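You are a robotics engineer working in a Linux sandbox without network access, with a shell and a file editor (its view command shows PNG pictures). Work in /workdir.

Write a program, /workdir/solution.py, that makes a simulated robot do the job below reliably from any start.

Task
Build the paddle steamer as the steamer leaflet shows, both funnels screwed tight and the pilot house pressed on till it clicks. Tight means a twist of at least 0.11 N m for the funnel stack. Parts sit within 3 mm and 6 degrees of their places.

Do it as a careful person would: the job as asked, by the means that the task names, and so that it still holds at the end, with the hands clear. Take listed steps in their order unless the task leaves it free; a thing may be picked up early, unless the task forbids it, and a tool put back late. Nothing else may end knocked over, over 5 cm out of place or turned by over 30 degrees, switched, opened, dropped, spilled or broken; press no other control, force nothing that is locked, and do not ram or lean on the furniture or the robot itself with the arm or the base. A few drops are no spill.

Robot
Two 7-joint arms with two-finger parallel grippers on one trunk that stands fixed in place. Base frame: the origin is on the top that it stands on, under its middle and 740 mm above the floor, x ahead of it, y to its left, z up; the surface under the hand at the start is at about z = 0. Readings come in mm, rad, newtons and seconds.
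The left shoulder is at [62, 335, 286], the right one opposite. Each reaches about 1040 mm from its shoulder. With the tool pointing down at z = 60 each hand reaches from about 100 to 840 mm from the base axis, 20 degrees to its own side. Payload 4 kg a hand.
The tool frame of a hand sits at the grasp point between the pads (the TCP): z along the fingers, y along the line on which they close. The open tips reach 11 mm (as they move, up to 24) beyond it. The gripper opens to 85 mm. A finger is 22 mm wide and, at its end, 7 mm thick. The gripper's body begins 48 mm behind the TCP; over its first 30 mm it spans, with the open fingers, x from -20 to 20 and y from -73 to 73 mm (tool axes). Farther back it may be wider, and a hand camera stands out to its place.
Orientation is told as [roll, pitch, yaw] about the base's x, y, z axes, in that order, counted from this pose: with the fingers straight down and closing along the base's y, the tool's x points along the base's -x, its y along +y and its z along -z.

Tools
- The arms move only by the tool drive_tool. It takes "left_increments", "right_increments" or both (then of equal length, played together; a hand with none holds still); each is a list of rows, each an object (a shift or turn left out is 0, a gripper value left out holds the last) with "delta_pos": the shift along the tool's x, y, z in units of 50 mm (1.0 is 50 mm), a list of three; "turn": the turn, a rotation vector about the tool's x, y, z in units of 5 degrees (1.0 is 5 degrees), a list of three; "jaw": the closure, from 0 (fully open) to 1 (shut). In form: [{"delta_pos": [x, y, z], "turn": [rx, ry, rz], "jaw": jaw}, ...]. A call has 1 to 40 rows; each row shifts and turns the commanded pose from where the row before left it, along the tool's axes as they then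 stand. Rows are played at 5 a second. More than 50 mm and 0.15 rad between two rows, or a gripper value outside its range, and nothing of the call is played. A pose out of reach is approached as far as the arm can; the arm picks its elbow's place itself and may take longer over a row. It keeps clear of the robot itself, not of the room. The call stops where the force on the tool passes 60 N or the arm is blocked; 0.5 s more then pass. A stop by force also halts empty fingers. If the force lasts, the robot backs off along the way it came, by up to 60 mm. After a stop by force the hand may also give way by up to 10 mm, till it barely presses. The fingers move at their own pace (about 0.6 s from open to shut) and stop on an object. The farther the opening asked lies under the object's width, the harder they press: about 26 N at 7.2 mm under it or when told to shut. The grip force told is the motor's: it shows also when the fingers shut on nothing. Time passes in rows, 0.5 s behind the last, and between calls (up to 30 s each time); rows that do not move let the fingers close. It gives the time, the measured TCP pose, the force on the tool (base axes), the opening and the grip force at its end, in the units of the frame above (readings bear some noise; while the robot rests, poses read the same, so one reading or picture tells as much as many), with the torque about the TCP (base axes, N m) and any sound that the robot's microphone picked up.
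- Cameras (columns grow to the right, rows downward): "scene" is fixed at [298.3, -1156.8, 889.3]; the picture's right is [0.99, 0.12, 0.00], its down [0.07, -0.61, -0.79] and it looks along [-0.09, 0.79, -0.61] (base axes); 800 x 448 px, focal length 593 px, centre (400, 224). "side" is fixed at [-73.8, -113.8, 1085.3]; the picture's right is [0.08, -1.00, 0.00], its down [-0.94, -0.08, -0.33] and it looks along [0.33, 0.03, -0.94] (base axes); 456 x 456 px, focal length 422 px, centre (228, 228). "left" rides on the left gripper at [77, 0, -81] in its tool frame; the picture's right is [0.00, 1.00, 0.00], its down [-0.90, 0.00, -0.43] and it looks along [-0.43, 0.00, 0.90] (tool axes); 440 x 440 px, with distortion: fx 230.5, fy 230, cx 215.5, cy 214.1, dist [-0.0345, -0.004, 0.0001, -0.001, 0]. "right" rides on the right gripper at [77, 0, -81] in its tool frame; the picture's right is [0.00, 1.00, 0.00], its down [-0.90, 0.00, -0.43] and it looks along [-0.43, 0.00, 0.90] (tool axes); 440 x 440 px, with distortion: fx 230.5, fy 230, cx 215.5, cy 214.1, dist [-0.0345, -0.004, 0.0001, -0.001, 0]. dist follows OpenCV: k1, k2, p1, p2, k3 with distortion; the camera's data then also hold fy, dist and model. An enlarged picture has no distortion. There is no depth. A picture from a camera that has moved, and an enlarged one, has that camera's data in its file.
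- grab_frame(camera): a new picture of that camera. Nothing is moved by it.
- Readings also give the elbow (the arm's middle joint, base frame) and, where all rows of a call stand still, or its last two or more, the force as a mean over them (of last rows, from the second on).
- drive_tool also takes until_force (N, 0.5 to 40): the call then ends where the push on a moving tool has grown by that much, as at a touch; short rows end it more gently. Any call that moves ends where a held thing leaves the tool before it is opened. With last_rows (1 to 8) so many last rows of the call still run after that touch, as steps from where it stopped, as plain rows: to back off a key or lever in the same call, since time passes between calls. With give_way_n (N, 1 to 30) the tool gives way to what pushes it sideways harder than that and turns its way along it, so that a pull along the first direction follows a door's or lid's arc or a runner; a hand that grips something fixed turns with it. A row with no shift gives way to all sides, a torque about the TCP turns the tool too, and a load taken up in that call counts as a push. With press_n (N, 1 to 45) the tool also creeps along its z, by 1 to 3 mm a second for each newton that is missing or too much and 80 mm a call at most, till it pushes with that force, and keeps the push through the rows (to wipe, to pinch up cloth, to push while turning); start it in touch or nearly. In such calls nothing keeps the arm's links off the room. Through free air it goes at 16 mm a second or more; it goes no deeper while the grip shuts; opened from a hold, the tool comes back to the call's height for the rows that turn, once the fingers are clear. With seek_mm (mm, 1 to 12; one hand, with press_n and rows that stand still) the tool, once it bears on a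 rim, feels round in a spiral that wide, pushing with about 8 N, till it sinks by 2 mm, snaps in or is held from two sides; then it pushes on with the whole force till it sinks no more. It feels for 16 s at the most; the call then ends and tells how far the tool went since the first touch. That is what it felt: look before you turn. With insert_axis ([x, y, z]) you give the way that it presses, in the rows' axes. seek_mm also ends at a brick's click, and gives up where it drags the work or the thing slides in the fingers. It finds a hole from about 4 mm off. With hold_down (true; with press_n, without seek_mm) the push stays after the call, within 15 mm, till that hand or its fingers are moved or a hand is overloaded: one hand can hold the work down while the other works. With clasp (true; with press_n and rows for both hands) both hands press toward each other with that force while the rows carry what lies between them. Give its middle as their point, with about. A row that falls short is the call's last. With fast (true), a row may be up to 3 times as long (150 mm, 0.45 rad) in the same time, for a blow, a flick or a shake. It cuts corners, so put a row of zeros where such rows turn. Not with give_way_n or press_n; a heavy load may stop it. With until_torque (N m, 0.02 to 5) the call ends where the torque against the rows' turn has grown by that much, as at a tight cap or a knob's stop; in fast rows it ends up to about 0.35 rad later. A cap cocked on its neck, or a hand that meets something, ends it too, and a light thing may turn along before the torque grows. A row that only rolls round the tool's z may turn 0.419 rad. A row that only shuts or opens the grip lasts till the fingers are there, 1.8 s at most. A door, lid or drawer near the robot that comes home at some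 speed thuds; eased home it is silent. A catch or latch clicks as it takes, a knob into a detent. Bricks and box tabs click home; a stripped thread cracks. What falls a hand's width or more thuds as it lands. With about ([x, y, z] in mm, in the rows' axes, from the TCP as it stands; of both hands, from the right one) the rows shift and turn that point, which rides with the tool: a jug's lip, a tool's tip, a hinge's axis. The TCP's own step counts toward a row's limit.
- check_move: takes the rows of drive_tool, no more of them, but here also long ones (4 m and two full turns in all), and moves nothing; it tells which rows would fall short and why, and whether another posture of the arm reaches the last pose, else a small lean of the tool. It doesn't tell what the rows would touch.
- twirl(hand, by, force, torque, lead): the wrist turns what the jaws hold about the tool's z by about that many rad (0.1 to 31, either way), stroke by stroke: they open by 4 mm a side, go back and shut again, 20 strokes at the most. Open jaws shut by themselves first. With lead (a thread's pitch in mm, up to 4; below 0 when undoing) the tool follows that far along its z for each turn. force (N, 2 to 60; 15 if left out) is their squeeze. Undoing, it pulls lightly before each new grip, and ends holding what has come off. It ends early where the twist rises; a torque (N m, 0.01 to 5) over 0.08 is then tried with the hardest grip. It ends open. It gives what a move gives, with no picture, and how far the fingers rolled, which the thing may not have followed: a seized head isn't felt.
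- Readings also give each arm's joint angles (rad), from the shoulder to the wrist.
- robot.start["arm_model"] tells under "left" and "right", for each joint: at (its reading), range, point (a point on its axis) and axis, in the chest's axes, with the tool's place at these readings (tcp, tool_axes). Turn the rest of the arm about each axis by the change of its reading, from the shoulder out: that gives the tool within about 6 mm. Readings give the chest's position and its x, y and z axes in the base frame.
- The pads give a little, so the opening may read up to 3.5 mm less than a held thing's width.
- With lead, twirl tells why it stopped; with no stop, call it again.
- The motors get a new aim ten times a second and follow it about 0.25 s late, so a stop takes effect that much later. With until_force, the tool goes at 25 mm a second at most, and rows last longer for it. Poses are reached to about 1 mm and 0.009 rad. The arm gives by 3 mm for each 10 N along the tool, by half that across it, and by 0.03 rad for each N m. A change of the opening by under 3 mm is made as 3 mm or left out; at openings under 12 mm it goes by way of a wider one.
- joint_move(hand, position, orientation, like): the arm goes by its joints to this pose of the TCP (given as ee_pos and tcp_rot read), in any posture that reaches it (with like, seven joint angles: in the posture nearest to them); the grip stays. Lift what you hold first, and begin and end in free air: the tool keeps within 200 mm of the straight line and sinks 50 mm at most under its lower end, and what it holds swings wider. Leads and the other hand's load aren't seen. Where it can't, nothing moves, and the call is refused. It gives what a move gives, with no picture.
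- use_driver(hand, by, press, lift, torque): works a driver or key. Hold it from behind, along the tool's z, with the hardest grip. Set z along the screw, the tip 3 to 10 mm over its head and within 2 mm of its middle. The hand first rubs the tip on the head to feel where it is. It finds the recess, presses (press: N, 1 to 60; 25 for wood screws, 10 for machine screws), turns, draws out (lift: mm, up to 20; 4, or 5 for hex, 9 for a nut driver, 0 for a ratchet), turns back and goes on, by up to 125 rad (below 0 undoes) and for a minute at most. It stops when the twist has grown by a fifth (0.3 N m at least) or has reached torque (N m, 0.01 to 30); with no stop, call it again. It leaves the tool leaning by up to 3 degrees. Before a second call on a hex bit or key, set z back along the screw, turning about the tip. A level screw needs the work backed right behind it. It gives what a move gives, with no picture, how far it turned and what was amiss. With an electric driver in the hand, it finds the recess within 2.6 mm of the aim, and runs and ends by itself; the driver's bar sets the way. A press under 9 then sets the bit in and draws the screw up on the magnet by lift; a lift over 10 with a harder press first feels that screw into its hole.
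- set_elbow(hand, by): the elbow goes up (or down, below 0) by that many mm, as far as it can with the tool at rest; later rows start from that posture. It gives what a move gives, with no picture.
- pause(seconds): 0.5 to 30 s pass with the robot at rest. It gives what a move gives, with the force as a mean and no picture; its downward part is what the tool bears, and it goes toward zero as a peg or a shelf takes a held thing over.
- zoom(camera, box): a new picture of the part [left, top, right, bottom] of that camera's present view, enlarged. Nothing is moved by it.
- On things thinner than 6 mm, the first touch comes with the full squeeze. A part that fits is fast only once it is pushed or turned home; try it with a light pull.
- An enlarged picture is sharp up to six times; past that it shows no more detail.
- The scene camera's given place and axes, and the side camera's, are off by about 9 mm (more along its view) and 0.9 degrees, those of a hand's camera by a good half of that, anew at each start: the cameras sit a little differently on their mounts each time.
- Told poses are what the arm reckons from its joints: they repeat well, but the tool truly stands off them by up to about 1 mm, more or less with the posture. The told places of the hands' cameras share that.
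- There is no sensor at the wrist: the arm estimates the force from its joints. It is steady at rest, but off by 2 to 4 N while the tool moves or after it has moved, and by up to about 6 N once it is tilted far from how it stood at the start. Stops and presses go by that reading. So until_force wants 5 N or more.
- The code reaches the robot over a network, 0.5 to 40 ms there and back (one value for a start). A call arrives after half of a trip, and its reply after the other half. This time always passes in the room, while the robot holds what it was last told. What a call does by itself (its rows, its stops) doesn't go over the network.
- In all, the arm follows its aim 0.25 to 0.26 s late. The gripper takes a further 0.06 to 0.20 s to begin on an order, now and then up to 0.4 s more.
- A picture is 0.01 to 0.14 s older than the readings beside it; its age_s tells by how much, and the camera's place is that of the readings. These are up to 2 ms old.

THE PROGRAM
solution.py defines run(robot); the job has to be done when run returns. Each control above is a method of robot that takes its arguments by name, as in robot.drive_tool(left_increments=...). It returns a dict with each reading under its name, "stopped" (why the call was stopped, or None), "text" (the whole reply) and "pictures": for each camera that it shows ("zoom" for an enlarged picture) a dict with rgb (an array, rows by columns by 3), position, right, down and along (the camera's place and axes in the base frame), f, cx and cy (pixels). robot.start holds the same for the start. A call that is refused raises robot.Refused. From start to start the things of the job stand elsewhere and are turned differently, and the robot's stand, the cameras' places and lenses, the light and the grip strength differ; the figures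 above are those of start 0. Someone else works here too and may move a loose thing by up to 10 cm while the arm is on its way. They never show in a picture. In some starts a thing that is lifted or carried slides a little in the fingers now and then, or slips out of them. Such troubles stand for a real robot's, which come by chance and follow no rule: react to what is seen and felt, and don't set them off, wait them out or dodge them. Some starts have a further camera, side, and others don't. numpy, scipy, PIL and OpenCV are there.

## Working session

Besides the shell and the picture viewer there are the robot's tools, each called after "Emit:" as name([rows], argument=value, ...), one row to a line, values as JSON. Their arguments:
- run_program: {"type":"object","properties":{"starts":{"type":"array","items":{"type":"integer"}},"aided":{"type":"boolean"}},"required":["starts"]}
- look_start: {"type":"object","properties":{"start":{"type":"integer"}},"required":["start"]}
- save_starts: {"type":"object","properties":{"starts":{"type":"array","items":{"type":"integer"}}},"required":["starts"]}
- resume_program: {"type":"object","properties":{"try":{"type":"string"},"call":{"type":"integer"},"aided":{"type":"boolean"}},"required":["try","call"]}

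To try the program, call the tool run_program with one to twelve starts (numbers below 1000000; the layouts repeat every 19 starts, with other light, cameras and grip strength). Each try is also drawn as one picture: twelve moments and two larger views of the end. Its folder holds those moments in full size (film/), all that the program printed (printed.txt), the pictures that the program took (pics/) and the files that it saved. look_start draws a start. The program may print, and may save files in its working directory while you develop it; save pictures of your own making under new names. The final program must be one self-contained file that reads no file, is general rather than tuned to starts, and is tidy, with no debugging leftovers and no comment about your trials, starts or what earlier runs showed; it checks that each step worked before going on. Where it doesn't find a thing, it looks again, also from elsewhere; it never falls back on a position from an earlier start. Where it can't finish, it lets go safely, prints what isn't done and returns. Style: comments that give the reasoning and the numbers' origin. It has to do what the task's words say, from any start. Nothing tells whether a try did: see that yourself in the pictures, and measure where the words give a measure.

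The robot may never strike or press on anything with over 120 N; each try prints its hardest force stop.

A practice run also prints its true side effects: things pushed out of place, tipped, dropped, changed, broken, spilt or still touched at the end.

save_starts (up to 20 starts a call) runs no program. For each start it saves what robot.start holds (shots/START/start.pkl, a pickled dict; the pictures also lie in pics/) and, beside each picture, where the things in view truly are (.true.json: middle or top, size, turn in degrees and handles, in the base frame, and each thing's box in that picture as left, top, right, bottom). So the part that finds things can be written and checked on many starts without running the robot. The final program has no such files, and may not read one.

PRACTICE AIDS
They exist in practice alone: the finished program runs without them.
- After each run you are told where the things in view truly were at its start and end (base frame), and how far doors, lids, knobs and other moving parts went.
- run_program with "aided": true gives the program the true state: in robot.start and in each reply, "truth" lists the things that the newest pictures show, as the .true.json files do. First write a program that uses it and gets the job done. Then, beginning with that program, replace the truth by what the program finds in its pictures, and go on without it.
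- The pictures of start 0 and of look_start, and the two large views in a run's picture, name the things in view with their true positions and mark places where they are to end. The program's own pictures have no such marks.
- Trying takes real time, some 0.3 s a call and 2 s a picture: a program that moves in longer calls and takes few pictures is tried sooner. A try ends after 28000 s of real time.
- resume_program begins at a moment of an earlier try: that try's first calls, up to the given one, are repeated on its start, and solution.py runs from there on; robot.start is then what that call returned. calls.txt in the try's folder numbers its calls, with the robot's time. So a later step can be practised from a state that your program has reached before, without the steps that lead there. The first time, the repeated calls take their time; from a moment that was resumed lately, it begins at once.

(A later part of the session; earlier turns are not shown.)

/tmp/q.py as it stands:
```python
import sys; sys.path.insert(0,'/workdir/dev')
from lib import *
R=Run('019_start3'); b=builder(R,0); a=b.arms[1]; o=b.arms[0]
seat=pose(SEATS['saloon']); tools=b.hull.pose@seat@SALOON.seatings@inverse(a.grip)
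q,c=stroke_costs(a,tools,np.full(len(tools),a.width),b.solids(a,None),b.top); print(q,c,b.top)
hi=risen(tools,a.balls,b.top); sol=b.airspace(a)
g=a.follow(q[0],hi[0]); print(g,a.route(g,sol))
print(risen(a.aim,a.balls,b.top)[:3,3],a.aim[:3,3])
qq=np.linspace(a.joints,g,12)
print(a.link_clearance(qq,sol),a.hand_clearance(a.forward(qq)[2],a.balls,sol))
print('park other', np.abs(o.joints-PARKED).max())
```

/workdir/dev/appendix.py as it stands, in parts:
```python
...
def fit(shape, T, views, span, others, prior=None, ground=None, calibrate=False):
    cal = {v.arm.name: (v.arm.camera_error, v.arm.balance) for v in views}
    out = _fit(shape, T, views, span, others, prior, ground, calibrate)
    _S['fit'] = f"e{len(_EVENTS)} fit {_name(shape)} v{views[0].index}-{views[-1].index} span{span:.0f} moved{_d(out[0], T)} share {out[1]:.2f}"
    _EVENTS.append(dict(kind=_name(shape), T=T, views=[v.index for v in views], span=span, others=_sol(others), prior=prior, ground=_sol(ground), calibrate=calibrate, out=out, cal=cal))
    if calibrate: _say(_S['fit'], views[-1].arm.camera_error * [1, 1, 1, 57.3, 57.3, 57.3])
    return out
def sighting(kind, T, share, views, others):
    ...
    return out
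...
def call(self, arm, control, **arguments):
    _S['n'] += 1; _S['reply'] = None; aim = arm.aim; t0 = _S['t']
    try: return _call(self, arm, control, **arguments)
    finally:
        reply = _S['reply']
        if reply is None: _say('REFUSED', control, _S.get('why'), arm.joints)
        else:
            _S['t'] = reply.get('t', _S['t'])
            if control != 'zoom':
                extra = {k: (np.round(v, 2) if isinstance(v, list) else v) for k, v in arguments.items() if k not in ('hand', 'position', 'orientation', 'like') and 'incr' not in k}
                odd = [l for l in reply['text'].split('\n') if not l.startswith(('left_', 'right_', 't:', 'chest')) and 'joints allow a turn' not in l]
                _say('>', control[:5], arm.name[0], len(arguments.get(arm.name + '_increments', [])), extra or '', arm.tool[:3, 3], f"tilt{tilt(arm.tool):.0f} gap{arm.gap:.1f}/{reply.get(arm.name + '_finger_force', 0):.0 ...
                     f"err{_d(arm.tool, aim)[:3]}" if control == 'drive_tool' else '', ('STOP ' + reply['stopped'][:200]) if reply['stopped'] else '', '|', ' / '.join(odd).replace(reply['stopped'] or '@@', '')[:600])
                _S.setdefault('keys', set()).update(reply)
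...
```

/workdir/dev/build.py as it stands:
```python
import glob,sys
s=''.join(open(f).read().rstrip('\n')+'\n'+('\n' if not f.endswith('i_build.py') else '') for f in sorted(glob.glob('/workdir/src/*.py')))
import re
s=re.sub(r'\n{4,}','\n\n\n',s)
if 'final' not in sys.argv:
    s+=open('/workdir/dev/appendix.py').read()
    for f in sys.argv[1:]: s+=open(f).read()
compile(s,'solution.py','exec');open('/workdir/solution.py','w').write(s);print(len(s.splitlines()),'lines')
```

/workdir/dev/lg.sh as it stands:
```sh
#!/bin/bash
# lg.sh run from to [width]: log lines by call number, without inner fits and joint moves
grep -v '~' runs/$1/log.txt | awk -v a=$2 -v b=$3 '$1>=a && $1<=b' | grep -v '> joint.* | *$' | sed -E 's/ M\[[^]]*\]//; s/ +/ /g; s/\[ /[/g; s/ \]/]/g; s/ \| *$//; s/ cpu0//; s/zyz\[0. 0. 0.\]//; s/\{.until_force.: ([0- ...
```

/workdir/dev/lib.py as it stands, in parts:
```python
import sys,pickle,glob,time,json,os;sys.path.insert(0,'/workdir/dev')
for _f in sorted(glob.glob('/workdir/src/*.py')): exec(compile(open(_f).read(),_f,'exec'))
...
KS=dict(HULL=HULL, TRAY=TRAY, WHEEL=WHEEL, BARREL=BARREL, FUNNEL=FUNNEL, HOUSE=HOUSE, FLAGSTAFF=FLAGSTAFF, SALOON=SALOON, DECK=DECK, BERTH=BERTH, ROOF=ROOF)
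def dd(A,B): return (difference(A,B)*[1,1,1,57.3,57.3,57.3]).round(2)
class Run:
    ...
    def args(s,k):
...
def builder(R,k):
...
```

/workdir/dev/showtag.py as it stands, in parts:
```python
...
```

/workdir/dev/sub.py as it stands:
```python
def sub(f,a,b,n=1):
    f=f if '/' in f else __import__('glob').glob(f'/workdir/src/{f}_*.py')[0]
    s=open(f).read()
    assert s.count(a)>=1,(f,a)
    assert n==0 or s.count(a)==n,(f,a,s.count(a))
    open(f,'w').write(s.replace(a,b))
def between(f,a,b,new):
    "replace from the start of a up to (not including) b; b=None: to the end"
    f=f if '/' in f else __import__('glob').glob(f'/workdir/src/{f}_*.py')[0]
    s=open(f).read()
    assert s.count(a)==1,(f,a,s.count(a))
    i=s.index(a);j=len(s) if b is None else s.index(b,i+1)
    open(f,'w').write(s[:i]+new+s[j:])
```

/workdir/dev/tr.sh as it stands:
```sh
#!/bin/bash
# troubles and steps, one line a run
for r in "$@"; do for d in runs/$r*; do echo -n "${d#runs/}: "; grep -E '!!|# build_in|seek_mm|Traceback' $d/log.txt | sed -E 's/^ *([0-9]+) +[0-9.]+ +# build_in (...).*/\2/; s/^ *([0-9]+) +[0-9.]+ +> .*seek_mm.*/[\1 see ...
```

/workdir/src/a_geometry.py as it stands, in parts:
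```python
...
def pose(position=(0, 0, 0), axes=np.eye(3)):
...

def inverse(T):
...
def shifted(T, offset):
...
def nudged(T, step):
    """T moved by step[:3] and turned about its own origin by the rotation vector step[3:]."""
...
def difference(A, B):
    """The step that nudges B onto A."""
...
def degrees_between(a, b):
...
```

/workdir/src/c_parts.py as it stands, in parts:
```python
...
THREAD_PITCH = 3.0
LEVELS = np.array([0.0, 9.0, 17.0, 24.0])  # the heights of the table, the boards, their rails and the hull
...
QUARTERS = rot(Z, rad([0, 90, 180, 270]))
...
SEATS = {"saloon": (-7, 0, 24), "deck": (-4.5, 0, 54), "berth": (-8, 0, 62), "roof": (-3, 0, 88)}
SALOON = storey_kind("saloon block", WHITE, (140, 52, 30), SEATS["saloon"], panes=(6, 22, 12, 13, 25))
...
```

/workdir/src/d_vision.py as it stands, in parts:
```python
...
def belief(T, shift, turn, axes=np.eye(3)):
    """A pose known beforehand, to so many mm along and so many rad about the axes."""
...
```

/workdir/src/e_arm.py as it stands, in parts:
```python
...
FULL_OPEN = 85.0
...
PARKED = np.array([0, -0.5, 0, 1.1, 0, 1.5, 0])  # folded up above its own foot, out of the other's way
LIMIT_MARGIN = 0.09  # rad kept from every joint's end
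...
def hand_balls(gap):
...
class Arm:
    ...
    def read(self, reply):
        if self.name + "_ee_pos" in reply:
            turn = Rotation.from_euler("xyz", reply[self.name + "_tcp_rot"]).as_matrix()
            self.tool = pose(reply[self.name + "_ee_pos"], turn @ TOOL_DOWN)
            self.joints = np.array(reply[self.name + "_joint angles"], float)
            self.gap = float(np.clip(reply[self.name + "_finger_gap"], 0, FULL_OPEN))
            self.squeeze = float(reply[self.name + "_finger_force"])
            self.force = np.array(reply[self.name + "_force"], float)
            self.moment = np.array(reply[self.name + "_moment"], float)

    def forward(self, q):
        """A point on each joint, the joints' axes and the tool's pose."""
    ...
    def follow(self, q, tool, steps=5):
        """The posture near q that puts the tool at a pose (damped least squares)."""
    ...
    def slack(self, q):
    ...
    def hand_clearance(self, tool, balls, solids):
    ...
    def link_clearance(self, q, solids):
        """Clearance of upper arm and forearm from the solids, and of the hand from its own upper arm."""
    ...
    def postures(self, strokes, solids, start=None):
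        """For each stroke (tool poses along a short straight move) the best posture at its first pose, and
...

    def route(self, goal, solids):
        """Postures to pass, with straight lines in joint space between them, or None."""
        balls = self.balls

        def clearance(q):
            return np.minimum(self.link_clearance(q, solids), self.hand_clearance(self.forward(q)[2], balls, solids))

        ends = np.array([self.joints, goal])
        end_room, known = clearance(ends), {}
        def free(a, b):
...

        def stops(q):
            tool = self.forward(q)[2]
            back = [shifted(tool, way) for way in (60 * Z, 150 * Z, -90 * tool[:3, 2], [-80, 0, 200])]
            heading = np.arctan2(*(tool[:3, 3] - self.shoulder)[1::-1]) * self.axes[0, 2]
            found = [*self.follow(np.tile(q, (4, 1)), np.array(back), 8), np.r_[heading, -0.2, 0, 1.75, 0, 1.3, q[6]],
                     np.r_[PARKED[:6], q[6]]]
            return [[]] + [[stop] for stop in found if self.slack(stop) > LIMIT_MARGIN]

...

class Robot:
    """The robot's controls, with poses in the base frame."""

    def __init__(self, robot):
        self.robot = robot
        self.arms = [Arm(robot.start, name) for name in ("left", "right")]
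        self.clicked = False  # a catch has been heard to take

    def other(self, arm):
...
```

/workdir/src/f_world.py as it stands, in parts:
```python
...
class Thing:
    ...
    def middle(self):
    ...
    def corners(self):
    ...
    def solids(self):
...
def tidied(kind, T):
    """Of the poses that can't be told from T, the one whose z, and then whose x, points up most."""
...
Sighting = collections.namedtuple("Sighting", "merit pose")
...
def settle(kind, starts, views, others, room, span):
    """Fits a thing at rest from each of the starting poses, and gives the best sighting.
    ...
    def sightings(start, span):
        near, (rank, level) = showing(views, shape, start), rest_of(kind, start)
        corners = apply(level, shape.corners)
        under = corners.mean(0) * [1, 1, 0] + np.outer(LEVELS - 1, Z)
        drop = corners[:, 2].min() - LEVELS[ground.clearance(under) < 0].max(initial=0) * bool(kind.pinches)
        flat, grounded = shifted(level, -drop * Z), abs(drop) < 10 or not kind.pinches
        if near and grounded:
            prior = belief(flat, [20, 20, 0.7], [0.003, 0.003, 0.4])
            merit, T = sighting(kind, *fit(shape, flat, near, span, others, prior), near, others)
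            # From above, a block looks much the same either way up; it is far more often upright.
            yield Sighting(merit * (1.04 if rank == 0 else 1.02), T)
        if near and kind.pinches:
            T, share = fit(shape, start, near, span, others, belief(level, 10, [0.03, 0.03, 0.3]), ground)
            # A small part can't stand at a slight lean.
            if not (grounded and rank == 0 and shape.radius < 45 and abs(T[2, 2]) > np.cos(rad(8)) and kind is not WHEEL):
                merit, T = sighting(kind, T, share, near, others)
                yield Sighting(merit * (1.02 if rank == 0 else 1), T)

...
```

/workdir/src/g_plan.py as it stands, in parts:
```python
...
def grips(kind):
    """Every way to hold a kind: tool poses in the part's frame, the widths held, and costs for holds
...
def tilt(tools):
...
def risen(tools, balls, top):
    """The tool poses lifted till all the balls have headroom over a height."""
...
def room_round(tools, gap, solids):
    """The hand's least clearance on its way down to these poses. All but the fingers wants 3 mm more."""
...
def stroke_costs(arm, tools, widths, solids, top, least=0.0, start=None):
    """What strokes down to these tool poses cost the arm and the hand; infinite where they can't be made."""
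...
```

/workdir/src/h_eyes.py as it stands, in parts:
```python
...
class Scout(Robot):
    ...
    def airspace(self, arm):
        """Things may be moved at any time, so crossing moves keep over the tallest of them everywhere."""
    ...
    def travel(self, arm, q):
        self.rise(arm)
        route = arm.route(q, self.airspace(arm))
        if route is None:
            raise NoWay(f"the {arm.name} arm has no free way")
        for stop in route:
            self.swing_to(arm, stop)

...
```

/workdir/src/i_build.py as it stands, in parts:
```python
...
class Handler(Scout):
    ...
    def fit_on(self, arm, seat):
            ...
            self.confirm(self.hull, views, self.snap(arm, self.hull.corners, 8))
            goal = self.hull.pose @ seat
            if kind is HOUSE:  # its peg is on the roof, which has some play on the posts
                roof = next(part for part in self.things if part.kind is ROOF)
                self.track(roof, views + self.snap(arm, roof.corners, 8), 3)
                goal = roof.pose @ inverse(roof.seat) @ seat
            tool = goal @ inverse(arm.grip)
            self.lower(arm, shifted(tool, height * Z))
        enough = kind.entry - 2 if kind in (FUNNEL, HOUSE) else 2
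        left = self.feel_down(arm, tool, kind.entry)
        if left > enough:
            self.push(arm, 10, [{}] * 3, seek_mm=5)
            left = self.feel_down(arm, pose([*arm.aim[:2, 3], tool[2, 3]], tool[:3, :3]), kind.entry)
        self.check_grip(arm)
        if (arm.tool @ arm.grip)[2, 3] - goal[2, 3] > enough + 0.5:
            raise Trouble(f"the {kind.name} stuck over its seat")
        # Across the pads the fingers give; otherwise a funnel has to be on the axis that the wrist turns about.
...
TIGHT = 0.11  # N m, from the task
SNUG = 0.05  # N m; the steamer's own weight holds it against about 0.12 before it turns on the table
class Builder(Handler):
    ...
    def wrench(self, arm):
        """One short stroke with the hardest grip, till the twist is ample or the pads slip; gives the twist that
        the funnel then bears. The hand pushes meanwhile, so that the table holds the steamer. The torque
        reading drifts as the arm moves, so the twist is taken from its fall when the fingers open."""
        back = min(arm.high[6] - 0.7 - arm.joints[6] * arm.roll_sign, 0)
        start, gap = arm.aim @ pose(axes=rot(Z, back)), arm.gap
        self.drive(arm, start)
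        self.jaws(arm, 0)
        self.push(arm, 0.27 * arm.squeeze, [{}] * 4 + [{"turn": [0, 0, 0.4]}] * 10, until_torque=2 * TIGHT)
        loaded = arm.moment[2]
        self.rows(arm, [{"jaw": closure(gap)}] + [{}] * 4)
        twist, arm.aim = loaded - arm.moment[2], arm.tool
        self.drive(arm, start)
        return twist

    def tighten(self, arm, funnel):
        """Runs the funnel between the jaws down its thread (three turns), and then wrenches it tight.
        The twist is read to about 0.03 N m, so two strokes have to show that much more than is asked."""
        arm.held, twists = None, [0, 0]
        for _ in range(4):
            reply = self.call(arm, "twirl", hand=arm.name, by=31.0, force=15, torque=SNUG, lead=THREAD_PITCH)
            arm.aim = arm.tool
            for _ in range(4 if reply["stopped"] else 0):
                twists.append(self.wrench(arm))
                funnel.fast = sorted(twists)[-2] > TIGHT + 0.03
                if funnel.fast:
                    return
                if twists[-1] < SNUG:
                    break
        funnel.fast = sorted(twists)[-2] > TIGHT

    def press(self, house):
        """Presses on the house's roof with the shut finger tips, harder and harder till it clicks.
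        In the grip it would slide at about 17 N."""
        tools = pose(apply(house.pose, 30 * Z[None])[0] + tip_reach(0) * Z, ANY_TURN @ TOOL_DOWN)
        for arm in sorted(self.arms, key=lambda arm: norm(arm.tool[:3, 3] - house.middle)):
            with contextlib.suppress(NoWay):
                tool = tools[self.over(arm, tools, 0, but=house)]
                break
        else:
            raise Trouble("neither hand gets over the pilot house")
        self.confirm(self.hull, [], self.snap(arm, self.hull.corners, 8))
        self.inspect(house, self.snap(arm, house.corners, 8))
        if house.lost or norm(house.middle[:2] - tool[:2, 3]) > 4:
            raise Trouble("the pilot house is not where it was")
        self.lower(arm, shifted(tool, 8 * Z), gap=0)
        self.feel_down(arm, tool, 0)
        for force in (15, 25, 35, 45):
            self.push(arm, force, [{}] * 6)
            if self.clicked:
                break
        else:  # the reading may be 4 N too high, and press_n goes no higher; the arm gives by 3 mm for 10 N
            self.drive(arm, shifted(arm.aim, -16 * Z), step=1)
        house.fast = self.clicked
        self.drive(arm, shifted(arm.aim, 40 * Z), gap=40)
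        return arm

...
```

```bash
cd /workdir && cat >> /tmp/q.py <<'E'
def show(n,A,B):
    qq=np.linspace(A,B,12); print(n,a.link_clearance(qq,sol).round(),a.hand_clearance(a.forward(qq)[2],a.balls,sol).round())
def head(q):
    tool=a.forward(q)[2]; h=np.arctan2(*(tool[:3, 3] - a.shoulder)[1::-1]) * a.axes[0, 2]; return np.r_[h,-0.2,0,1.75,0,1.3,q[6]]
print(head(a.joints),head(g))
show('s-h',a.joints,head(a.joints)); show('h-g',head(g),g); show('h-h',head(a.joints),head(g)); show('p-g',np.r_[PARKED[:6],g[6]],g)
s1=np.array([0.01,-0.2,0,1.75,0,1.3,0]); show('s-1',a.joints,s1)
t=a.forward(a.joints)[2]
for way in (60*Z,150*Z,-90*t[:3,2],[-80,0,200]):
    s=a.follow(a.joints,shifted(t,way),8); print(s, a.slack(s)); show('up',a.joints,s)
E
python3 /tmp/q.py | tail -15
```

```text
park other 0.0030000000000000027
[ 1.38 -0.2   0.    1.75  0.    1.3  -0.43] [ 0.99 -0.2   0.    1.75  0.    1.3  -2.39]
s-h [40. 40. 40. 40. 40. 40. 40. 40. 40. 40. 40. 40.] [ 10. -17. -35. -22. -14.   8.  31.  40.  40.  40.  40.  40.]
h-g [40. 40. 40. 40. 40. 40. 40. 40. 40. 40. 40. 40.] [40. 40. 40. 40. 40. 40. 40. 40. 40. 39. 30. 28.]
h-h [40. 40. 40. 40. 40. 40. 40. 40. 40. 40. 40. 40.] [40. 40. 40. 40. 40. 40. 40. 40. 40. 40. 40. 40.]
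p-g [40. 40. 40. 40. 40. 40. 40. 40. 40. 40. 40. 40.] [40. 40. 40. 40. 40. 40. 40. 40. 40. 40. 40. 28.]
s-1 [40. 40. 40. 40. 40. 40. 40. 40. 40. 40. 40. 40.] [10. 40. 40. 40. 40. 40. 40. 40. 40. 40. 40. 40.]
[ 1.51  1.36 -0.64 -0.31  0.74  2.1  -0.18] -0.34824685749586626
up [40. 40. 40. 40. 40. 40. 40. 40. 40. 40. 40. 40.] [ 10.   9.   7.   6.   3.   0.  -3.  -7. -12. -17. -23. -29.]
[ 1.09  0.82 -1.01  0.3   0.37  1.7  -0.67] 0.26709
up [40. 40. 40. 40. 40. 40. 40. 34. 15. -2. -7.  2.] [ 10.  10.  -3. -10. -16. -21. -26. -11.  -1.   8.  18.  28.]
[ 1.67  1.44 -0.61 -0.31  0.86  2.32 -0.  ] -0.3476372686029583
up [ 40.  40.  40.  40.  36.  23.   9.  -5. -19. -32. -46. -59.] [ 10.  -1. -11. -23. -33. -31. -41. -54. -67. -74. -81. -83.]
[ 1.19  0.77 -1.01  0.3   0.25  1.7  -0.84] 0.26709
up [40. 40. 40. 40. 40. 40. 34.  9. -8. -7.  2. 14.] [ 10.   3. -14. -40. -54. -42. -57. -58. -53. -46. -38. -28.]
```

```bash
cd /workdir && bash dev/lg.sh 019_start6 150 178 150 | grep -v "offset\|# \(plan\|pick_up\|reach\)" | cut -c1-150 | sed -E 's/ moved\[[^]]*\]//' | awk '{ if ($4=="fit") printf "%s:%s/%s ", $3,$9,$11; else print "\n"$0}' | grep -v '^$' | cut -c1-260; bash dev/lg.sh 019_start6 262 277 150 | grep -v "offset\|# \(plan\|pick_up\|reach\)" | cut -c1-150 | sed -E 's/ moved\[[^]]*\]//' | awk '{ if ($4=="fit") printf "%s:%s/%s ", $3,$9,$11; else print "\n"$0}' | grep -v '^$' | cut -c1-260; for s in 6:314:322 17:314:322 7:265:275; do IFS=: read a b c <<<$s; bash dev/lg.sh 019_start$a $b $c 150 | grep "plan\|find\|regain"; done
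```

```text
 150 255.2 > drive l 1 [396.8 13.6 38.7] tilt15 gap63.5/0 F[-0.8 0. -0.1] err[0.36 -1.13 1.75]
 150 255.2 # look_over left WHEEL@[392. 13. 30.]
 152 257.2 > drive l 7 [396.6 14.1 161.7] tilt15 gap63.1/0 F[-0.8 0.4 -1.2] err[0.16 -0.63 -1.77]
e703:0.84/1.28 e705:0.80/1.29 e706:0.53/1.01 e707:0.48/0.95 e708:0.35/0.83 e709:0.80/1.29 e710:0.50/0.97 
 155 257.2 # build_in SALOON [-7. 0. 24.] 
 155 257.2 = plan plan right cost 10.9 w52.0 tip[14.2 0. 12.] tilt30 direct cpu1
e711:0.48/0.92 e712:0.93/1.36 e713:0.42/0.85 e714:0.83/1.26 e715:0.48/0.92 e716:0.99/1.42 e717:0.42/0.85 e718:0.77/1.20 
 160 270.7 !! reach Trouble the saloon block lies otherwise than was thought s0
 160 270.7 = plan plan left cost 11.2 w52.0 tip[-11. -0. 16.8] tilt120 [155. 560. 70.] zyz[-180. 90. 180.] cpu1
 163 279.0 > drive l 1 [303.1 328.2 758.5] tilt60 gap85.0/0 F[-1.6 -0.7 -2.8] err[0.07 -0.58 0.14]
e719:0.59/1.07 e720:1.00/1.47 e721:0.31/0.79 e722:0.91/1.39 e723:0.59/1.07 e724:0.94/1.42 e725:0.31/0.79 e726:0.86/1.34 
 169 293.4 > drive l 17 u12 [187.5 382.7 78.6] tilt56 gap68.4/0 F[-1.9 -0.7 0.8] err[-0.12 0.21 -1.09]
e727:0.58/1.05 e728:0.96/1.44 e729:0.48/0.95 e730:0.88/1.36 e731:0.58/1.05 e732:0.97/1.44 e733:0.48/0.95 e734:0.88/1.37 
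 171 293.4 !! reach Trouble the saloon block lies otherwise than was thought s1
 171 293.4 = plan plan right cost 11.1 w52.0 tip[14.2 0. 12.] tilt30 direct cpu1
 172 295.9 > drive l 4 [187.2 382.3 158.] tilt56 gap68.4/0 F[-0.7 0.3 -0.5] err[-0.42 -0.19 -0.64]
e736:0.47/0.89 e737:1.00/1.42 e738:0.40/0.80 e739:0.82/1.22 e740:0.47/0.89 e741:1.00/1.42 e742:0.40/0.80 e743:0.82/1.22 
e808:0.84/1.27 e810:0.99/1.46 e811:0.99/1.46 
 264 408.4 # build_in BERTH [-8. 0. 62.] 
 264 408.4 = plan plan left cost 6.8 w42.0 tip[0.9 0. 7.6] tilt15 direct cpu1
 265 411.2 > drive l 1 [270.8 60. 149.5] tilt0 gap85.0/0 F[0. 1.1 -2.4] err[-0.2 -0.3 -0.49]
e812:0.51/0.93 e813:0.94/1.35 e814:0.49/0.90 e815:0.81/1.22 e816:0.51/0.93 e817:1.00/1.42 e818:0.49/0.90 e819:0.84/1.25 
 267 415.6 !! reach Trouble the berth block lies otherwise than was thought s2
 267 415.6 = plan plan right cost 9.6 w42.0 tip[10.5 -0. 13.5] tilt135 [160. -87. 62.] zyz[-90. 90. 0.] cpu1
 270 425.0 > drive r 1 [302.9 -328.3 758.5] tilt60 gap85.0/0 F[0.8 1.3 -1.9] err[-0.1 0.2 0.18]
e820:0.45/0.92 e821:1.00/1.47 e822:0.40/0.87 e823:0.80/1.26 e824:0.45/0.92 e825:1.00/1.47 e826:0.40/0.86 e827:0.80/1.26 
 274 429.0 !! reach Trouble the berth block lies otherwise than was thought s3
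 274 429.0 = plan plan right cost 6.3 w42.0 tip[0.5 0. 10.1] tilt30 direct cpu1
e828:0.40/0.87 e829:0.95/1.43 e830:0.40/0.87 e831:0.83/1.31 e832:0.40/0.87 e833:1.00/1.48 e834:0.40/0.87 e835:0.86/1.33 
 277 436.0 > drive r 17 u12 [185. -190.4 78.5] tilt24 gap58.5/0 F[0.3 -1.2 0.3] err[0.33 -0.42 -0.1]
 314 465.6 # plan ROOF@[412. -391. 18.] [-3. 0. 88.] 
 314 465.6 !! plan Trouble there is no room to take hold of the roof s4
 314 465.6 # regain ROOF@[412. -391. 18.]
 319 474.9 e890 find ROOF [411.1 -391. 18.] [411.1 -391. 9.5] zyz[45.8 0.1 135.] merit=1.44
 319 474.9 # plan ROOF@[411. -391. 18.] [-3. 0. 88.] 
 319 474.9 = plan plan right cost 6.5 w56.0 tip[0. 0. 2.] tilt0 direct
 319 474.9 # pick_up ROOF@[411. -391. 18.] plan right cost 6.5 w56.0 tip[0. 0. 2.] tilt0 direct
 319 474.9 # reach ROOF@[411. -391. 18.] plan right cost 6.5 w56.0 tip[0. 0. 2.] tilt0 direct
 314 458.3 # plan ROOF@[402. -378. 17.] [-3. 0. 88.] 
 314 458.3 !! plan Trouble there is no room to take hold of the roof s0
 314 458.3 # regain ROOF@[402. -378. 17.]
 319 466.1 e909 find ROOF [401.5 -377.4 17.8] [401.6 -377.4 9.3] zyz[78.4 0.1 -69.7] merit=1.43
 319 466.1 # plan ROOF@[402. -377. 18.] [-3. 0. 88.] 
 319 466.1 = plan plan right cost 6.2 w56.0 tip[0. -0. 2.] tilt0 direct
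 319 466.1 # pick_up ROOF@[402. -377. 18.] plan right cost 6.2 w56.0 tip[0. -0. 2.] tilt0 direct
 319 466.1 # reach ROOF@[402. -377. 18.] plan right cost 6.2 w56.0 tip[0. -0. 2.] tilt0 direct
 265 423.8 # plan DECK@[261. 407. 17.] [-4.5 0. 54.] 
 265 423.8 !! plan Trouble there is no room to take hold of the promenade deck s0
 265 423.8 # regain DECK@[261. 407. 17.]
 270 433.5 e826 find DECK [262.5 406.1 22.1] [262.5 406.1 18.1] zyz[-6.5 0.5 -85.4] merit=1.37
 270 433.5 # plan DECK@[262. 406. 22.] [-4.5 0. 54.] 
 270 433.5 = plan plan left cost 6.3 w60.0 tip[-7.1 0. -0.4] tilt15 direct
 270 433.5 # pick_up DECK@[262. 406. 22.] plan left cost 6.3 w60.0 tip[-7.1 0. -0.4] tilt15 direct
 270 433.5 # reach DECK@[262. 406. 22.] plan left cost 6.3 w60.0 tip[-7.1 0. -0.4] tilt15 direct
```

```bash
cd /workdir && cat > /tmp/e.py <<'E'
import sys; sys.path.insert(0,'/workdir/dev')
from sub import *
sub('i','''        """One short stroke with the hardest grip, till the twist is ample or the pads slip; gives the twist that
        the funnel then bears. The hand pushes meanwhile, so that the table holds the steamer. The torque
        reading drifts as the arm moves, so the twist is taken from its fall when the fingers open."""''',
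'''        """One stroke of 12 degrees with the hardest grip, worth about 0.13 N m till the pads slip; gives the twist
        that the funnel then bears. The hand pushes meanwhile, so that the table holds the steamer better than the
        pads do. The torque reading drifts as the arm moves, so the twist is taken from its fall when they open."""''')
sub('i','''[{}] * 4 + [{"turn": [0, 0, 0.4]}] * 10, until_torque=2 * TIGHT)''','''[{}] * 4 + [{"turn": [0, 0, 0.8]}] * 3 + [{}] * 2)''')
between('i','''        arm.held, twists = None''','''    def press(''','''        arm.held, twists = None, [0, 0]
        for _ in range(4):
            reply = self.call(arm, "twirl", hand=arm.name, by=31.0, force=15, torque=SNUG, lead=THREAD_PITCH)
            arm.aim = arm.tool
            for stroke in range(6 if reply["stopped"] else 0):
                twists.append(self.wrench(arm))
                funnel.fast = sorted(twists)[-2] > TIGHT + 0.03
                if funnel.fast:
                    return
                if stroke and max(twists[-2:]) < SNUG:  # it is still running down
                    break
        funnel.fast = sorted(twists)[-2] > TIGHT

''')
sub('i','enough = kind.entry - 2 if','enough = kind.entry - 1.5 if')
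between('f','''        under = corners.mean(0)''','''        if near and kind.pinches:''','''        under = corners.mean(0) * [1, 1, 0] + np.outer(LEVELS - 1, Z)
        drop = corners[:, 2].min() - LEVELS[ground.clearance(under, reach=9) < UNDER].max(initial=0) * bool(kind.pinches)
        flat, grounded = shifted(level, -drop * Z), abs(drop) < 10 or not kind.pinches
        # From above, a block looks much the same either way up; it is far more often upright.
        odds = (1.02, 1, 0.95)[rank]
        if near and grounded:
            prior = belief(flat, [20, 20, 0.7], [0.003, 0.003, 0.4])
            merit, T = sighting(kind, *fit(shape, flat, near, span, others, prior), near, others)
            yield Sighting(merit * odds * 1.02, T)
''')
sub('f','''        under = corners.mean(0) * [1, 1, 0] + np.outer(LEVELS - 1, Z)
        drop = corners[:, 2].min() - LEVELS[ground.clearance(under, reach=9) < UNDER].max(initial=0) * bool(kind.pinches)
''','''        # What is under its middle, give or take a little, bears it.
        under = corners.mean(0) * [1, 1, 0] + (LEVELS - 1)[:, None, None] * Z + QUARTERS[:, 0] * shape.radius / 8
        drop = corners[:, 2].min() - LEVELS[ground.clearance(under).min(1) < 0].max(initial=0) * bool(kind.pinches)
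''')
sub('f','yield Sighting(merit * (1.02 if rank == 0 else 1), T)','yield Sighting(merit * odds, T)')
between('e','''        def stops(q):''','''class Robot''','''        def stops(q, count):
            """The tool drawn up or back, the arm folded, and some postures at random on the way to that."""
            tool = self.forward(q)[2]
            back = [shifted(tool, way) for way in (60 * Z, 150 * Z, -90 * tool[:3, 2], [-80, 0, 200])]
            heading = np.arctan2(*(tool[:3, 3] - self.shoulder)[1::-1]) * self.axes[0, 2]
            folded = np.array([[turn, -0.2, 0, 1.75, 0, 1.3, q[6]] for turn in (heading, 0)] + [[*PARKED[:6], q[6]]])
            chance = q + (folded[1] - q) * rng.uniform(0.1, 1, (count, 1)) + rng.normal(0, 0.2, (count, 7))
            found = [*self.follow(np.tile(q, (4, 1)), np.array(back), 8), *folded, *chance]
            return [[]] + [[stop] for stop in found if self.slack(stop) > LIMIT_MARGIN]

        for count in (0, 15):
            pairs = itertools.product(stops(self.joints, count), stops(goal, count))
            routes = [[self.joints, *a, *b, goal] for a, b in pairs]
            for route in sorted(routes, key=lambda r: (np.abs(np.diff(r, axis=0)).max(1) + 0.3).sum()):
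                legs = list(zip(route, route[1:]))
                if all(free(a, b) for a, b in legs[::2] + legs[1::2]):
                    return route[1:]
        return None


''')
sub('e','def route(self, goal, solids):','def route(self, goal, solids, rng):')
sub('h','arm.route(q, self.airspace(arm))','arm.route(q, self.airspace(arm), self.rng)')
sub('e','''            self.force = np.array(reply[self.name + "_force"], float)
''','')
sub('/workdir/dev/appendix.py','F{arm.force}',"F{np.array(reply.get(arm.name + '_force'))}")
E
python3 /tmp/e.py && python3 dev/build.py && cat > /tmp/q.py <<'E'
import sys; sys.path.insert(0,'/workdir/dev')
from lib import *
R=Run('019_start3'); b=builder(R,0); a=b.arms[1]; o=b.arms[0]
seat=pose(SEATS['saloon']); tools=b.hull.pose@seat@SALOON.seatings@inverse(a.grip)
q,c=stroke_costs(a,tools,np.full(len(tools),a.width),b.solids(a,None),b.top)
hi=risen(tools,a.balls,b.top); sol=b.airspace(a)
g=a.follow(q[0],hi[0]); print(g,a.route(g,sol,b.rng))
R=Run('019_start6'); 
for s,k in ((0,711),(2,812)):
    b=builder(R,s); e=R.E[k]; kind=KS[e['kind']]; sh,T,views,span,others,_,_=R.args(k)
    m,P=settle(kind,T@kind.alike,views,others,b.room,6); print(m,dd(P,T),P[2,3])
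E
python3 /tmp/q.py
```

```text
2166 lines
[ 1.86  0.64  1.32  1.92 -0.67  1.13 -2.39] [array([ 0.  , -0.2 ,  0.  ,  1.75,  0.  ,  1.3 , -0.43]), array([ 1.86,  0.64,  1.32,  1.92, -0.67,  1.13, -2.39])]
1.392039470897782 [ 4.57 -2.75  8.5  -1.32 -6.81  0.1 ] 8.553068177978519
1.3813431109104097 [ 1.46  1.76  8.38  0.73 -7.41 -0.1 ] 8.427498774156128
```

Emit:
run_program(starts=[3,8,12,14])

```text
start 3: the program ran to its end; ended at 543 s after 390 calls; force stops 0; side effects: none; picture: runs/020_start3/film.png
truly, at the start (base frame, mm): steamer hull middle [265.0, -18.0, 54.0], turned -121.0 degrees; saloon block middle [195.0, 363.0, 24.0], turned 60.0 degrees; promenade deck middle [309.0, 300.0, 21.0], turned -85.0 degrees; berth block middle [180.0, -443.0, 22.0], turned -149.0 degrees; steamer roof middle [380.0, -333.0, 18.0], turned -94.0 degrees; paddle wheel middle [427.0, 344.0, 33.0], turned 40.0 degrees; toy barrel middle [409.0, 232.0, 24.0], turned 147.0 degrees; toy barrel middle [361.0, 338.0, 24.0], turned -174.0 degrees; toy flagstaff middle [229.0, -357.0, 44.0], turned 26.0 degrees; funnel stack middle [202.0, -262.0, 20.0], turned 162.0 degrees; funnel stack middle [459.0, -431.0, 19.0], turned -42.0 degrees; pilot house middle [276.0, -264.0, 24.0], turned -56.0 degrees; steamer leaflet middle [595.0, 199.0, 133.0], turned -92.0 degrees; tower leaflet middle [604.0, -275.0, 133.0], turned -90.0 degrees; fittings board middle [312.0, -373.0, 9.0], turned -89.0 degrees; long notched log middle [407.0, -750.0, 145.0], turned -91.0 degrees
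truly, at the end (base frame, mm): steamer hull middle [266.0, -18.0, 54.0], turned -121.0 degrees; saloon block middle [270.0, -12.0, 39.0], turned -121.0 degrees; promenade deck middle [268.0, -14.0, 58.0], turned -121.0 degrees; berth block middle [270.0, -11.0, 75.0], turned -121.0 degrees; steamer roof middle [268.0, -16.0, 97.0], turned -121.0 degrees; paddle wheel middle [336.0, 97.0, 30.0], turned 59.0 degrees; toy barrel middle [224.0, -117.0, 33.0], turned 117.0 degrees; toy barrel middle [197.0, -100.0, 33.0], turned 145.0 degrees; toy flagstaff middle [229.0, -357.0, 44.0], turned 26.0 degrees; funnel stack middle [202.0, -262.0, 20.0], turned 159.0 degrees; funnel stack middle [460.0, -431.0, 19.0], turned -42.0 degrees; pilot house middle [276.0, -264.0, 24.0], turned -56.0 degrees
truly, parts that move: mitre lock knob turns from 0 (shut) to 120 (open) degrees: -0 at the start, -0 to -0 on the way, -0 at the end; mitre gauge head turns from 0 (shut) to 60 (open) degrees: -0 at the start, -0 to -0 on the way, -0 at the end
Stopped: the roof could not be built in. Not built in: roof, funnel, funnel, flagstaff, pilot house.

start 8: the program ran to its end; ended at 1074 s after 632 calls; force stops 0; side effects: none; picture: runs/020_start8/film.png
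truly, at the start (base frame, mm): steamer hull middle [259.0, 10.0, 54.0], turned -156.0 degrees; saloon block middle [180.0, 266.0, 23.0], turned 106.0 degrees; promenade deck middle [324.0, 308.0, 21.0], turned -91.0 degrees; berth block middle [296.0, -390.0, 22.0], turned -2.0 degrees; steamer roof middle [349.0, -258.0, 24.0], turned -67.0 degrees; paddle wheel middle [443.0, 450.0, 30.0], turned -179.0 degrees; toy barrel middle [288.0, 437.0, 24.0], turned -29.0 degrees; toy barrel middle [425.0, 193.0, 24.0], turned -54.0 degrees; toy flagstaff middle [464.0, -305.0, 44.0], turned 157.0 degrees; funnel stack middle [311.0, -458.0, 16.0], turned 9.0 degrees; funnel stack middle [185.0, -125.0, 12.0], turned -89.0 degrees; pilot house middle [433.0, -373.0, 24.0], turned 13.0 degrees; tower leaflet middle [604.0, -225.0, 133.0], turned -90.0 degrees; fittings board middle [319.0, -315.0, 9.0], turned -88.0 degrees; steamer leaflet middle [590.0, 280.0, 133.0], turned -92.0 degrees; long notched log middle [407.0, -700.0, 145.0], turned -91.0 degrees
truly, at the end (base frame, mm): steamer hull middle [258.0, 13.0, 54.0], turned -165.0 degrees; saloon block middle [265.0, 15.0, 39.0], turned -165.0 degrees; promenade deck middle [262.0, 15.0, 58.0], turned -165.0 degrees; berth block middle [265.0, 16.0, 75.0], turned -166.0 degrees; steamer roof middle [260.0, 15.0, 96.0], turned -165.0 degrees; paddle wheel middle [389.0, 47.0, 30.0], turned 15.0 degrees; toy barrel middle [159.0, -29.0, 33.0], turned -71.0 degrees; toy barrel middle [151.0, 2.0, 33.0], turned -162.0 degrees; toy flagstaff middle [127.0, -21.0, 59.0], turned -165.0 degrees; funnel stack middle [260.0, 14.0, 122.0], turned -64.0 degrees; funnel stack middle [310.0, 27.0, 122.0], turned -29.0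 degrees; pilot house middle [215.0, 3.0, 111.0], turned 105.0 degrees

start 12: the program ran to its end; ended at 1411 s after 685 calls; force stops 0; side effects: none; picture: runs/020_start12/film.png
truly, at the start (base frame, mm): steamer hull middle [300.0, -44.0, 54.0], turned -86.0 degrees; saloon block middle [187.0, 208.0, 24.0], turned 159.0 degrees; promenade deck middle [308.0, 276.0, 21.0], turned -92.0 degrees; berth block middle [220.0, -453.0, 22.0], turned 113.0 degrees; steamer roof middle [362.0, -344.0, 23.0], turned -3.0 degrees; paddle wheel middle [486.0, 263.0, 24.0], turned 0.0 degrees; toy barrel middle [332.0, 155.0, 24.0], turned 92.0 degrees; toy barrel middle [218.0, 292.0, 24.0], turned -93.0 degrees; toy flagstaff middle [183.0, -283.0, 44.0], turned -144.0 degrees; funnel stack middle [233.0, -259.0, 21.0], turned -68.0 degrees; funnel stack middle [318.0, -482.0, 21.0], turned 12.0 degrees; pilot house middle [378.0, -525.0, 14.0], turned 125.0 degrees; long notched log middle [442.0, -750.0, 145.0], turned -90.0 degrees; long notched log middle [477.0, -750.0, 145.0], turned -90.0 degrees; long notched log middle [407.0, -750.0, 145.0], turned -91.0 degrees; long notched log middle [372.0, -749.0, 145.0], turned -90.0 degrees
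truly, at the end (base frame, mm): steamer hull middle [298.0, -45.0, 54.0], turned -92.0 degrees; saloon block middle [298.0, -38.0, 39.0], turned -92.0 degrees; promenade deck middle [298.0, -41.0, 58.0], turned -92.0 degrees; berth block middle [298.0, -37.0, 75.0], turned -92.0 degrees; steamer roof middle [298.0, -42.0, 96.0], turned -92.0 degrees; paddle wheel middle [303.0, 90.0, 30.0], turned -92.0 degrees; toy barrel middle [311.0, -152.0, 33.0], turned 90.0 degrees; toy barrel middle [279.0, -151.0, 33.0], turned -110.0 degrees; toy flagstaff middle [183.0, -283.0, 44.0], turned -144.0 degrees; funnel stack middle [300.0, 9.0, 122.0], turned 4.0 degrees; funnel stack middle [298.0, -43.0, 122.0], turned -12.0 degrees; pilot house middle [378.0, -525.0, 14.0], turned 125.0 degrees
Stopped: the flagstaff could not be built in. Not built in: flagstaff, pilot house.

start 14: the program ran to its end; ended at 1255 s after 697 calls; force stops 0; side effects: none; picture: runs/020_start14/film.png
truly, at the start (base frame, mm): steamer hull middle [295.0, -8.0, 54.0], turned 36.0 degrees; saloon block middle [180.0, 198.0, 23.0], turned 147.0 degrees; promenade deck middle [320.0, 287.0, 21.0], turned -89.0 degrees; berth block middle [178.0, -406.0, 21.0], turned -124.0 degrees; steamer roof middle [315.0, -426.0, 25.0], turned 81.0 degrees; paddle wheel middle [416.0, 289.0, 33.0], turned -104.0 degrees; toy barrel middle [252.0, 313.0, 24.0], turned 60.0 degrees; toy barrel middle [319.0, 129.0, 11.0], turned -180.0 degrees; toy flagstaff middle [335.0, -251.0, 44.0], turned -38.0 degrees; funnel stack middle [242.0, -244.0, 21.0], turned 50.0 degrees; funnel stack middle [405.0, -587.0, 12.0], turned -85.0 degrees; pilot house middle [452.0, -382.0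, 24.0], turned -111.0 degrees; tower leaflet middle [604.0, -275.0, 133.0], turned -90.0 degrees; steamer leaflet middle [586.0, 168.0, 133.0], turned -89.0 degrees; fittings board middle [327.0, -366.0, 9.0], turned -87.0 degrees; long notched log middle [477.0, -751.0, 145.0], turned -90.0 degrees
truly, at the end (base frame, mm): steamer hull middle [287.0, -10.0, 54.0], turned 20.0 degrees; saloon block middle [280.0, -13.0, 39.0], turned 20.0 degrees; promenade deck middle [282.0, -12.0, 58.0], turned 20.0 degrees; berth block middle [279.0, -13.0, 75.0], turned 20.0 degrees; steamer roof middle [284.0, -11.0, 96.0], turned 20.0 degrees; paddle wheel middle [159.0, -56.0, 30.0], turned -160.0 degrees; toy barrel middle [392.0, 11.0, 33.0], turned -10.0 degrees; toy barrel middle [381.0, 41.0, 33.0], turned 137.0 degrees; toy flagstaff middle [414.0, 36.0, 59.0], turned 19.0 degrees; funnel stack middle [236.0, -28.0, 122.0], turned -56.0 degrees; funnel stack middle [285.0, -11.0, 122.0], turned -156.0 degrees; pilot house middle [328.0, 4.0, 111.0], turned -70.0 degrees
truly, parts that move: mitre lock knob turns from 0 (shut) to 120 (open) degrees: -0 at the start, -0 to -0 on the way, -0 at the end
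```

```bash
cd /workdir; cat > dev/seats.sh <<'E'
#!/bin/bash
# per run: feel_down heights, offsets after seating, wrench readings, sounds
for d in runs/$1*; do echo -n "${d#runs/}: "; grep -E "# build_in|= feel_down|# fit_on|# set_down|# press|heard:|= offset|= wrench|# review" $d/log.txt | awk -v all=${ALL:-0} '/# build_in/{printf "; %s", substr($5,1,3); show=all||($5~/FUN|FLA|HOU/)} /# review/{printf "; REV"; show=1} show&&/# fit_on/{printf " fit"} show&&/# set_down/{printf " set"} /# press/{printf " press"} /= wrench/{printf " w%s", $5} show&&/= feel_down/{printf " %.1f", $5} /heard:/{sub(/.*heard: /,""); printf " [%s]", substr($0,1,6)} show&&/= offset/{s=sprintf(" (%.1f %.1f %.1f %.1f)", $5,$6,$7,$8); if ($5<15 && s!=last) printf "%s", s; last=s}' | cut -c1-${W:-900}; echo; done
E
W=900 bash dev/tr.sh 020; bash dev/seats.sh 020
```

```text
020_start12: BAR BAR [95 reach: barrel is not where it was s0] WHE SAL DEC BER ROO FUN FUN FLA [513 plan: there is no room to take hold of the flagstaff s1] [555 plan: there is no room to take hold of the flagstaff s2] [560 plan: there is no room to take hold of the flagstaff s3] [564 plan: there is no room to take hold of the flagstaff s4] [582 plan: there is no room to take hold of the flagstaff s5] [602 plan: there is no room to take hold of the flagstaff s6] [620 plan: there is no room to take hold of the flagstaff s7] [639 plan: there is no room to take hold of the flagstaff s8] [649 plan: there is no room to take hold of the flagstaff s9] [657 plan: there is no room to take hold of the flagstaff s10] [664 plan: there is no room to take hold of the flagstaff s11] [672 plan: there is no room to take hold of the flagstaff s12] [676 plan: there is no room to take hold of the flagstaff s13] [684 pla

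020_start14: BAR BAR [125 reach: barrel is not where it was s0] WHE SAL DEC BER ROO [328 pick_up: roof slipped out of the fingers s1] FUN [378 reach: funnel is not where it was s2] FUN FLA HOU 

020_start3: BAR BAR WHE SAL [154 plan: there is no room to take hold of the saloon block s0] DEC BER ROO [294 plan: there is no room to take hold of the roof s1] [299 plan: there is no room to take hold of the roof s2] [303 plan: there is no room to take hold of the roof s3] [307 plan: there is no room to take hold of the roof s4] [311 plan: there is no room to take hold of the roof s5] [315 plan: there is no room to take hold of the roof s6] [319 plan: there is no room to take hold of the roof s7] [323 plan: there is no room to take hold of the roof s8] [327 plan: there is no room to take hold of the roof s9] [331 plan: there is no room to take hold of the roof s10] [335 plan: there is no room to take hold of the roof s11] [339 plan: there is no room to take hold of the roof s12] [343 plan: there is no room to take hold of the roof s13] [388 build_in: roof could not be built in s14] 

020_start8: BAR BAR WHE [128 reach: paddle wheel lies otherwise than was thought s0] SAL DEC BER ROO [311 pick_up: roof slipped out of the fingers s1] FUN FUN FLA HOU 

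020_start12: ; BAR; BAR; WHE; SAL; DEC; BER; ROO; FUN set 3.0 fit 9.3 w0.23 w0.23 (0.3 1.0 0.2 0.0); FUN set 3.0 fit 9.5 w0.35 w0.46 (0.5 0.6 0.3 0.0); FLA

020_start14: ; BAR; BAR; WHE; SAL; DEC; BER; ROO; FUN set 3.5 set 1.7 fit 10.1 w0.34 w0.40 (0.3 0.5 0.2 0.0); FUN set 3.7 set 3.6 set 2.6 fit 9.1 w0.52 w0.38 (0.3 0.1 0.3 0.0); FLA fit -0.7 (0.1 -0.8 0.4 0.6); HOU fit 0.2 (0.3 -0.2 2.1 0.3) press 1.1 [snap] (0.3 -2.5 2.6 0.0); REV (0.2 -0.2 0.1 0.3) (0.5 0.1 0.2 0.0) (0.4 0.4 0.5 0.0) (0.1 -0.0 0.1 0.5)

020_start3: ; BAR; BAR; WHE; SAL; DEC; BER; ROO

020_start8: ; BAR; BAR; WHE; SAL; DEC; BER; ROO; FUN set 3.0 fit 9.2 w0.21 w0.21 (0.4 0.9 0.4 0.0); FUN set 2.4 fit 9.2 w0.12 w0.18 w0.10 w0.13 w0.09 w0.11 w0.12 w0.22 (0.8 0.3 0.1 0.0); FLA fit 0.5 (0.1 -0.4 0.3 0.5); HOU fit -0.1 (0.9 -0.8 1.8 0.2) press 0.9 [snap] (0.7 -2.7 1.9 0.2); REV (0.8 0.6 0.2 0.0) (0.4 0.6 1.5 0.0) (0.9 0.1 1.5 0.0) (0.2 -0.2 0.2 0.2)
```

```bash
cd /workdir && cat > dev/why.py <<'E'
# why.py run state KIND: where the planner's candidates die
import sys; sys.path.insert(0,'/workdir/dev')
from lib import *
R=Run(sys.argv[1]); b=builder(R,int(sys.argv[2])); kind=KS[sys.argv[3]]
th=[t for t in b.things if t.kind is kind and t.seat is None][int(sys.argv[4]) if len(sys.argv)>4 else 0]; th.lost=False
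for t in b.things:
    if t.seat is None: print(t.kind.name,t.middle.round(1),'tilt',degrees_between(t.pose[:3,2],Z).round(1),'yaw',np.degrees(np.arctan2(t.pose[1,0],t.pose[0,0])).round(),'LOST'*t.lost,end='; ')
print()
th.pose=tidied(kind,th.pose)
tools,widths,costs=grips(kind); picks=th.pose@tools
keep=(tilt(picks)<62)&(np.abs(picks[:,2,1])<.45); picks,widths=picks[keep],widths[keep]
for a in b.arms:
    sol=b.solids(a,th); high=risen(picks,hand_balls(FULL_OPEN),b.top+30)
    q,c=a.postures(np.stack([high,nudged(picks,difference(high,picks)/2),picks],1),sol)
    hc=a.hand_clearance(high,hand_balls(40),sol)>8
    room=np.zeros(len(picks))
    for w in np.unique(widths): room[widths==w]=np.minimum(room_round(picks[widths==w],w,sol+a.column),room_round(picks[widths==w],w+4,sol+a.column))
    ok=np.isfinite(c)
    print(a.name,len(picks),'posture',ok.sum(),'high',hc.sum(),'room',(room>1.5).sum(),'best room',room.max().round(1),'posture&high',(ok&hc).sum(),'best room then',room[ok&hc].max(initial=-99).round(1),'all',(ok&hc&(room>1.5)).sum(), 'tilts',np.unique(tilt(picks[ok&hc&(room>1.5)]).round(-1)))
E
python3 dev/why.py 020_start3 3 ROOF; python3 dev/why.py 020_start3 0 SALOON | tail -2; python3 dev/why.py 020_start12 3 FLAGSTAFF; bash dev/lg.sh 020_start12 513 570 150 | grep "find\|= plan"
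```

```text
hull [266.4 -17.9  54. ] tilt 0.1 yaw -121.0 ; roof [ 380.  -333.1   17.6] tilt 0.1 yaw -94.0 ; hull [264.6 -17.1  54.9] tilt 0.2 yaw -121.0 ; saloon block [193.5 364.6  22.2] tilt 1.9 yaw 60.0 ; hull [299.  -45.   53.9] tilt 0.2 yaw -92.0 ;  520 950.8 e1394 find FLAGSTAFF None
 524 958.5 e1425 find FLAGSTAFF None
 528 970.0 e1462 find FLAGSTAFF [516. 369.6 70.] [518.9 378.2 35.2] zyz[-127.9 1.2 -159.3] merit=1.02
 532 977.2 e1475 find FLAGSTAFF None
 536 988.2 e1531 find FLAGSTAFF None
 540 996.3 e1583 find FLAGSTAFF None
 546 1016.9 e1629 find FLAGSTAFF [-136.8 423.4 7.] [-141.3 459.1 7.] zyz[-69.2 90. 90.] merit=0.80
 546 1016.9 e1630 find FLAGSTAFF None
 550 1028.3 e1704 find FLAGSTAFF [297.6 84.1 38.4] [265. 84.8 23.2] zyz[-1. 78.5 0.7] merit=1.04
 555 1041.8 e1766 find FLAGSTAFF [306.7 89.7 28.9] [340.9 78.3 29.] zyz[175. 90. 90.] merit=0.97
 560 1057.5 e1793 find FLAGSTAFF [306.3 97.3 30.3] [341.1 88.3 30.3] zyz[179. 90. 90.] merit=1.09
 564 1067.3 e1842 find FLAGSTAFF [306.1 88.6 29.1] [340.7 78.7 29.1] zyz[177.5 90. 90.] merit=1.09
 568 1078.4 e1899 find FLAGSTAFF [515.5 74.3 31.] [524. 109.3 31.] zyz[-90.1 90. 90.] merit=1.02Traceback (most recent call last):
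  File "/workdir/dev/why.py", line 7, in <module>
    if t.seat is None: print(t.kind.name,t.middle.round(1),'tilt',degrees_between(t.pose[:3,2],Z).round(1),'yaw',np.degrees(np.arctan2(t.pose[1,0],t.pose[0,0])).round(),'LOST'*t.lost,end='; ')
                                                                                                                                                                         ~~~~~~^~~~~~~
TypeError: can't multiply sequence by non-int of type 'numpy.bool'
Traceback (most recent call last):
  File "/workdir/dev/why.py", line 7, in <module>
    if t.seat is None: print(t.kind.name,t.middle.round(1),'tilt',degrees_between(t.pose[:3,2],Z).round(1),'yaw',np.degrees(np.arctan2(t.pose[1,0],t.pose[0,0])).round(),'LOST'*t.lost,end='; ')
                                                                                                                                                                         ~~~~~~^~~~~~~
TypeError: can't multiply sequence by non-int of type 'numpy.bool'
Traceback (most recent call last):
  File "/workdir/dev/why.py", line 7, in <module>
    if t.seat is None: print(t.kind.name,t.middle.round(1),'tilt',degrees_between(t.pose[:3,2],Z).round(1),'yaw',np.degrees(np.arctan2(t.pose[1,0],t.pose[0,0])).round(),'LOST'*t.lost,end='; ')
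                                                                                                                                                                         ~~~~~~^~~~~~~
TypeError: can't multiply sequence by non-int of type 'numpy.bool'
```

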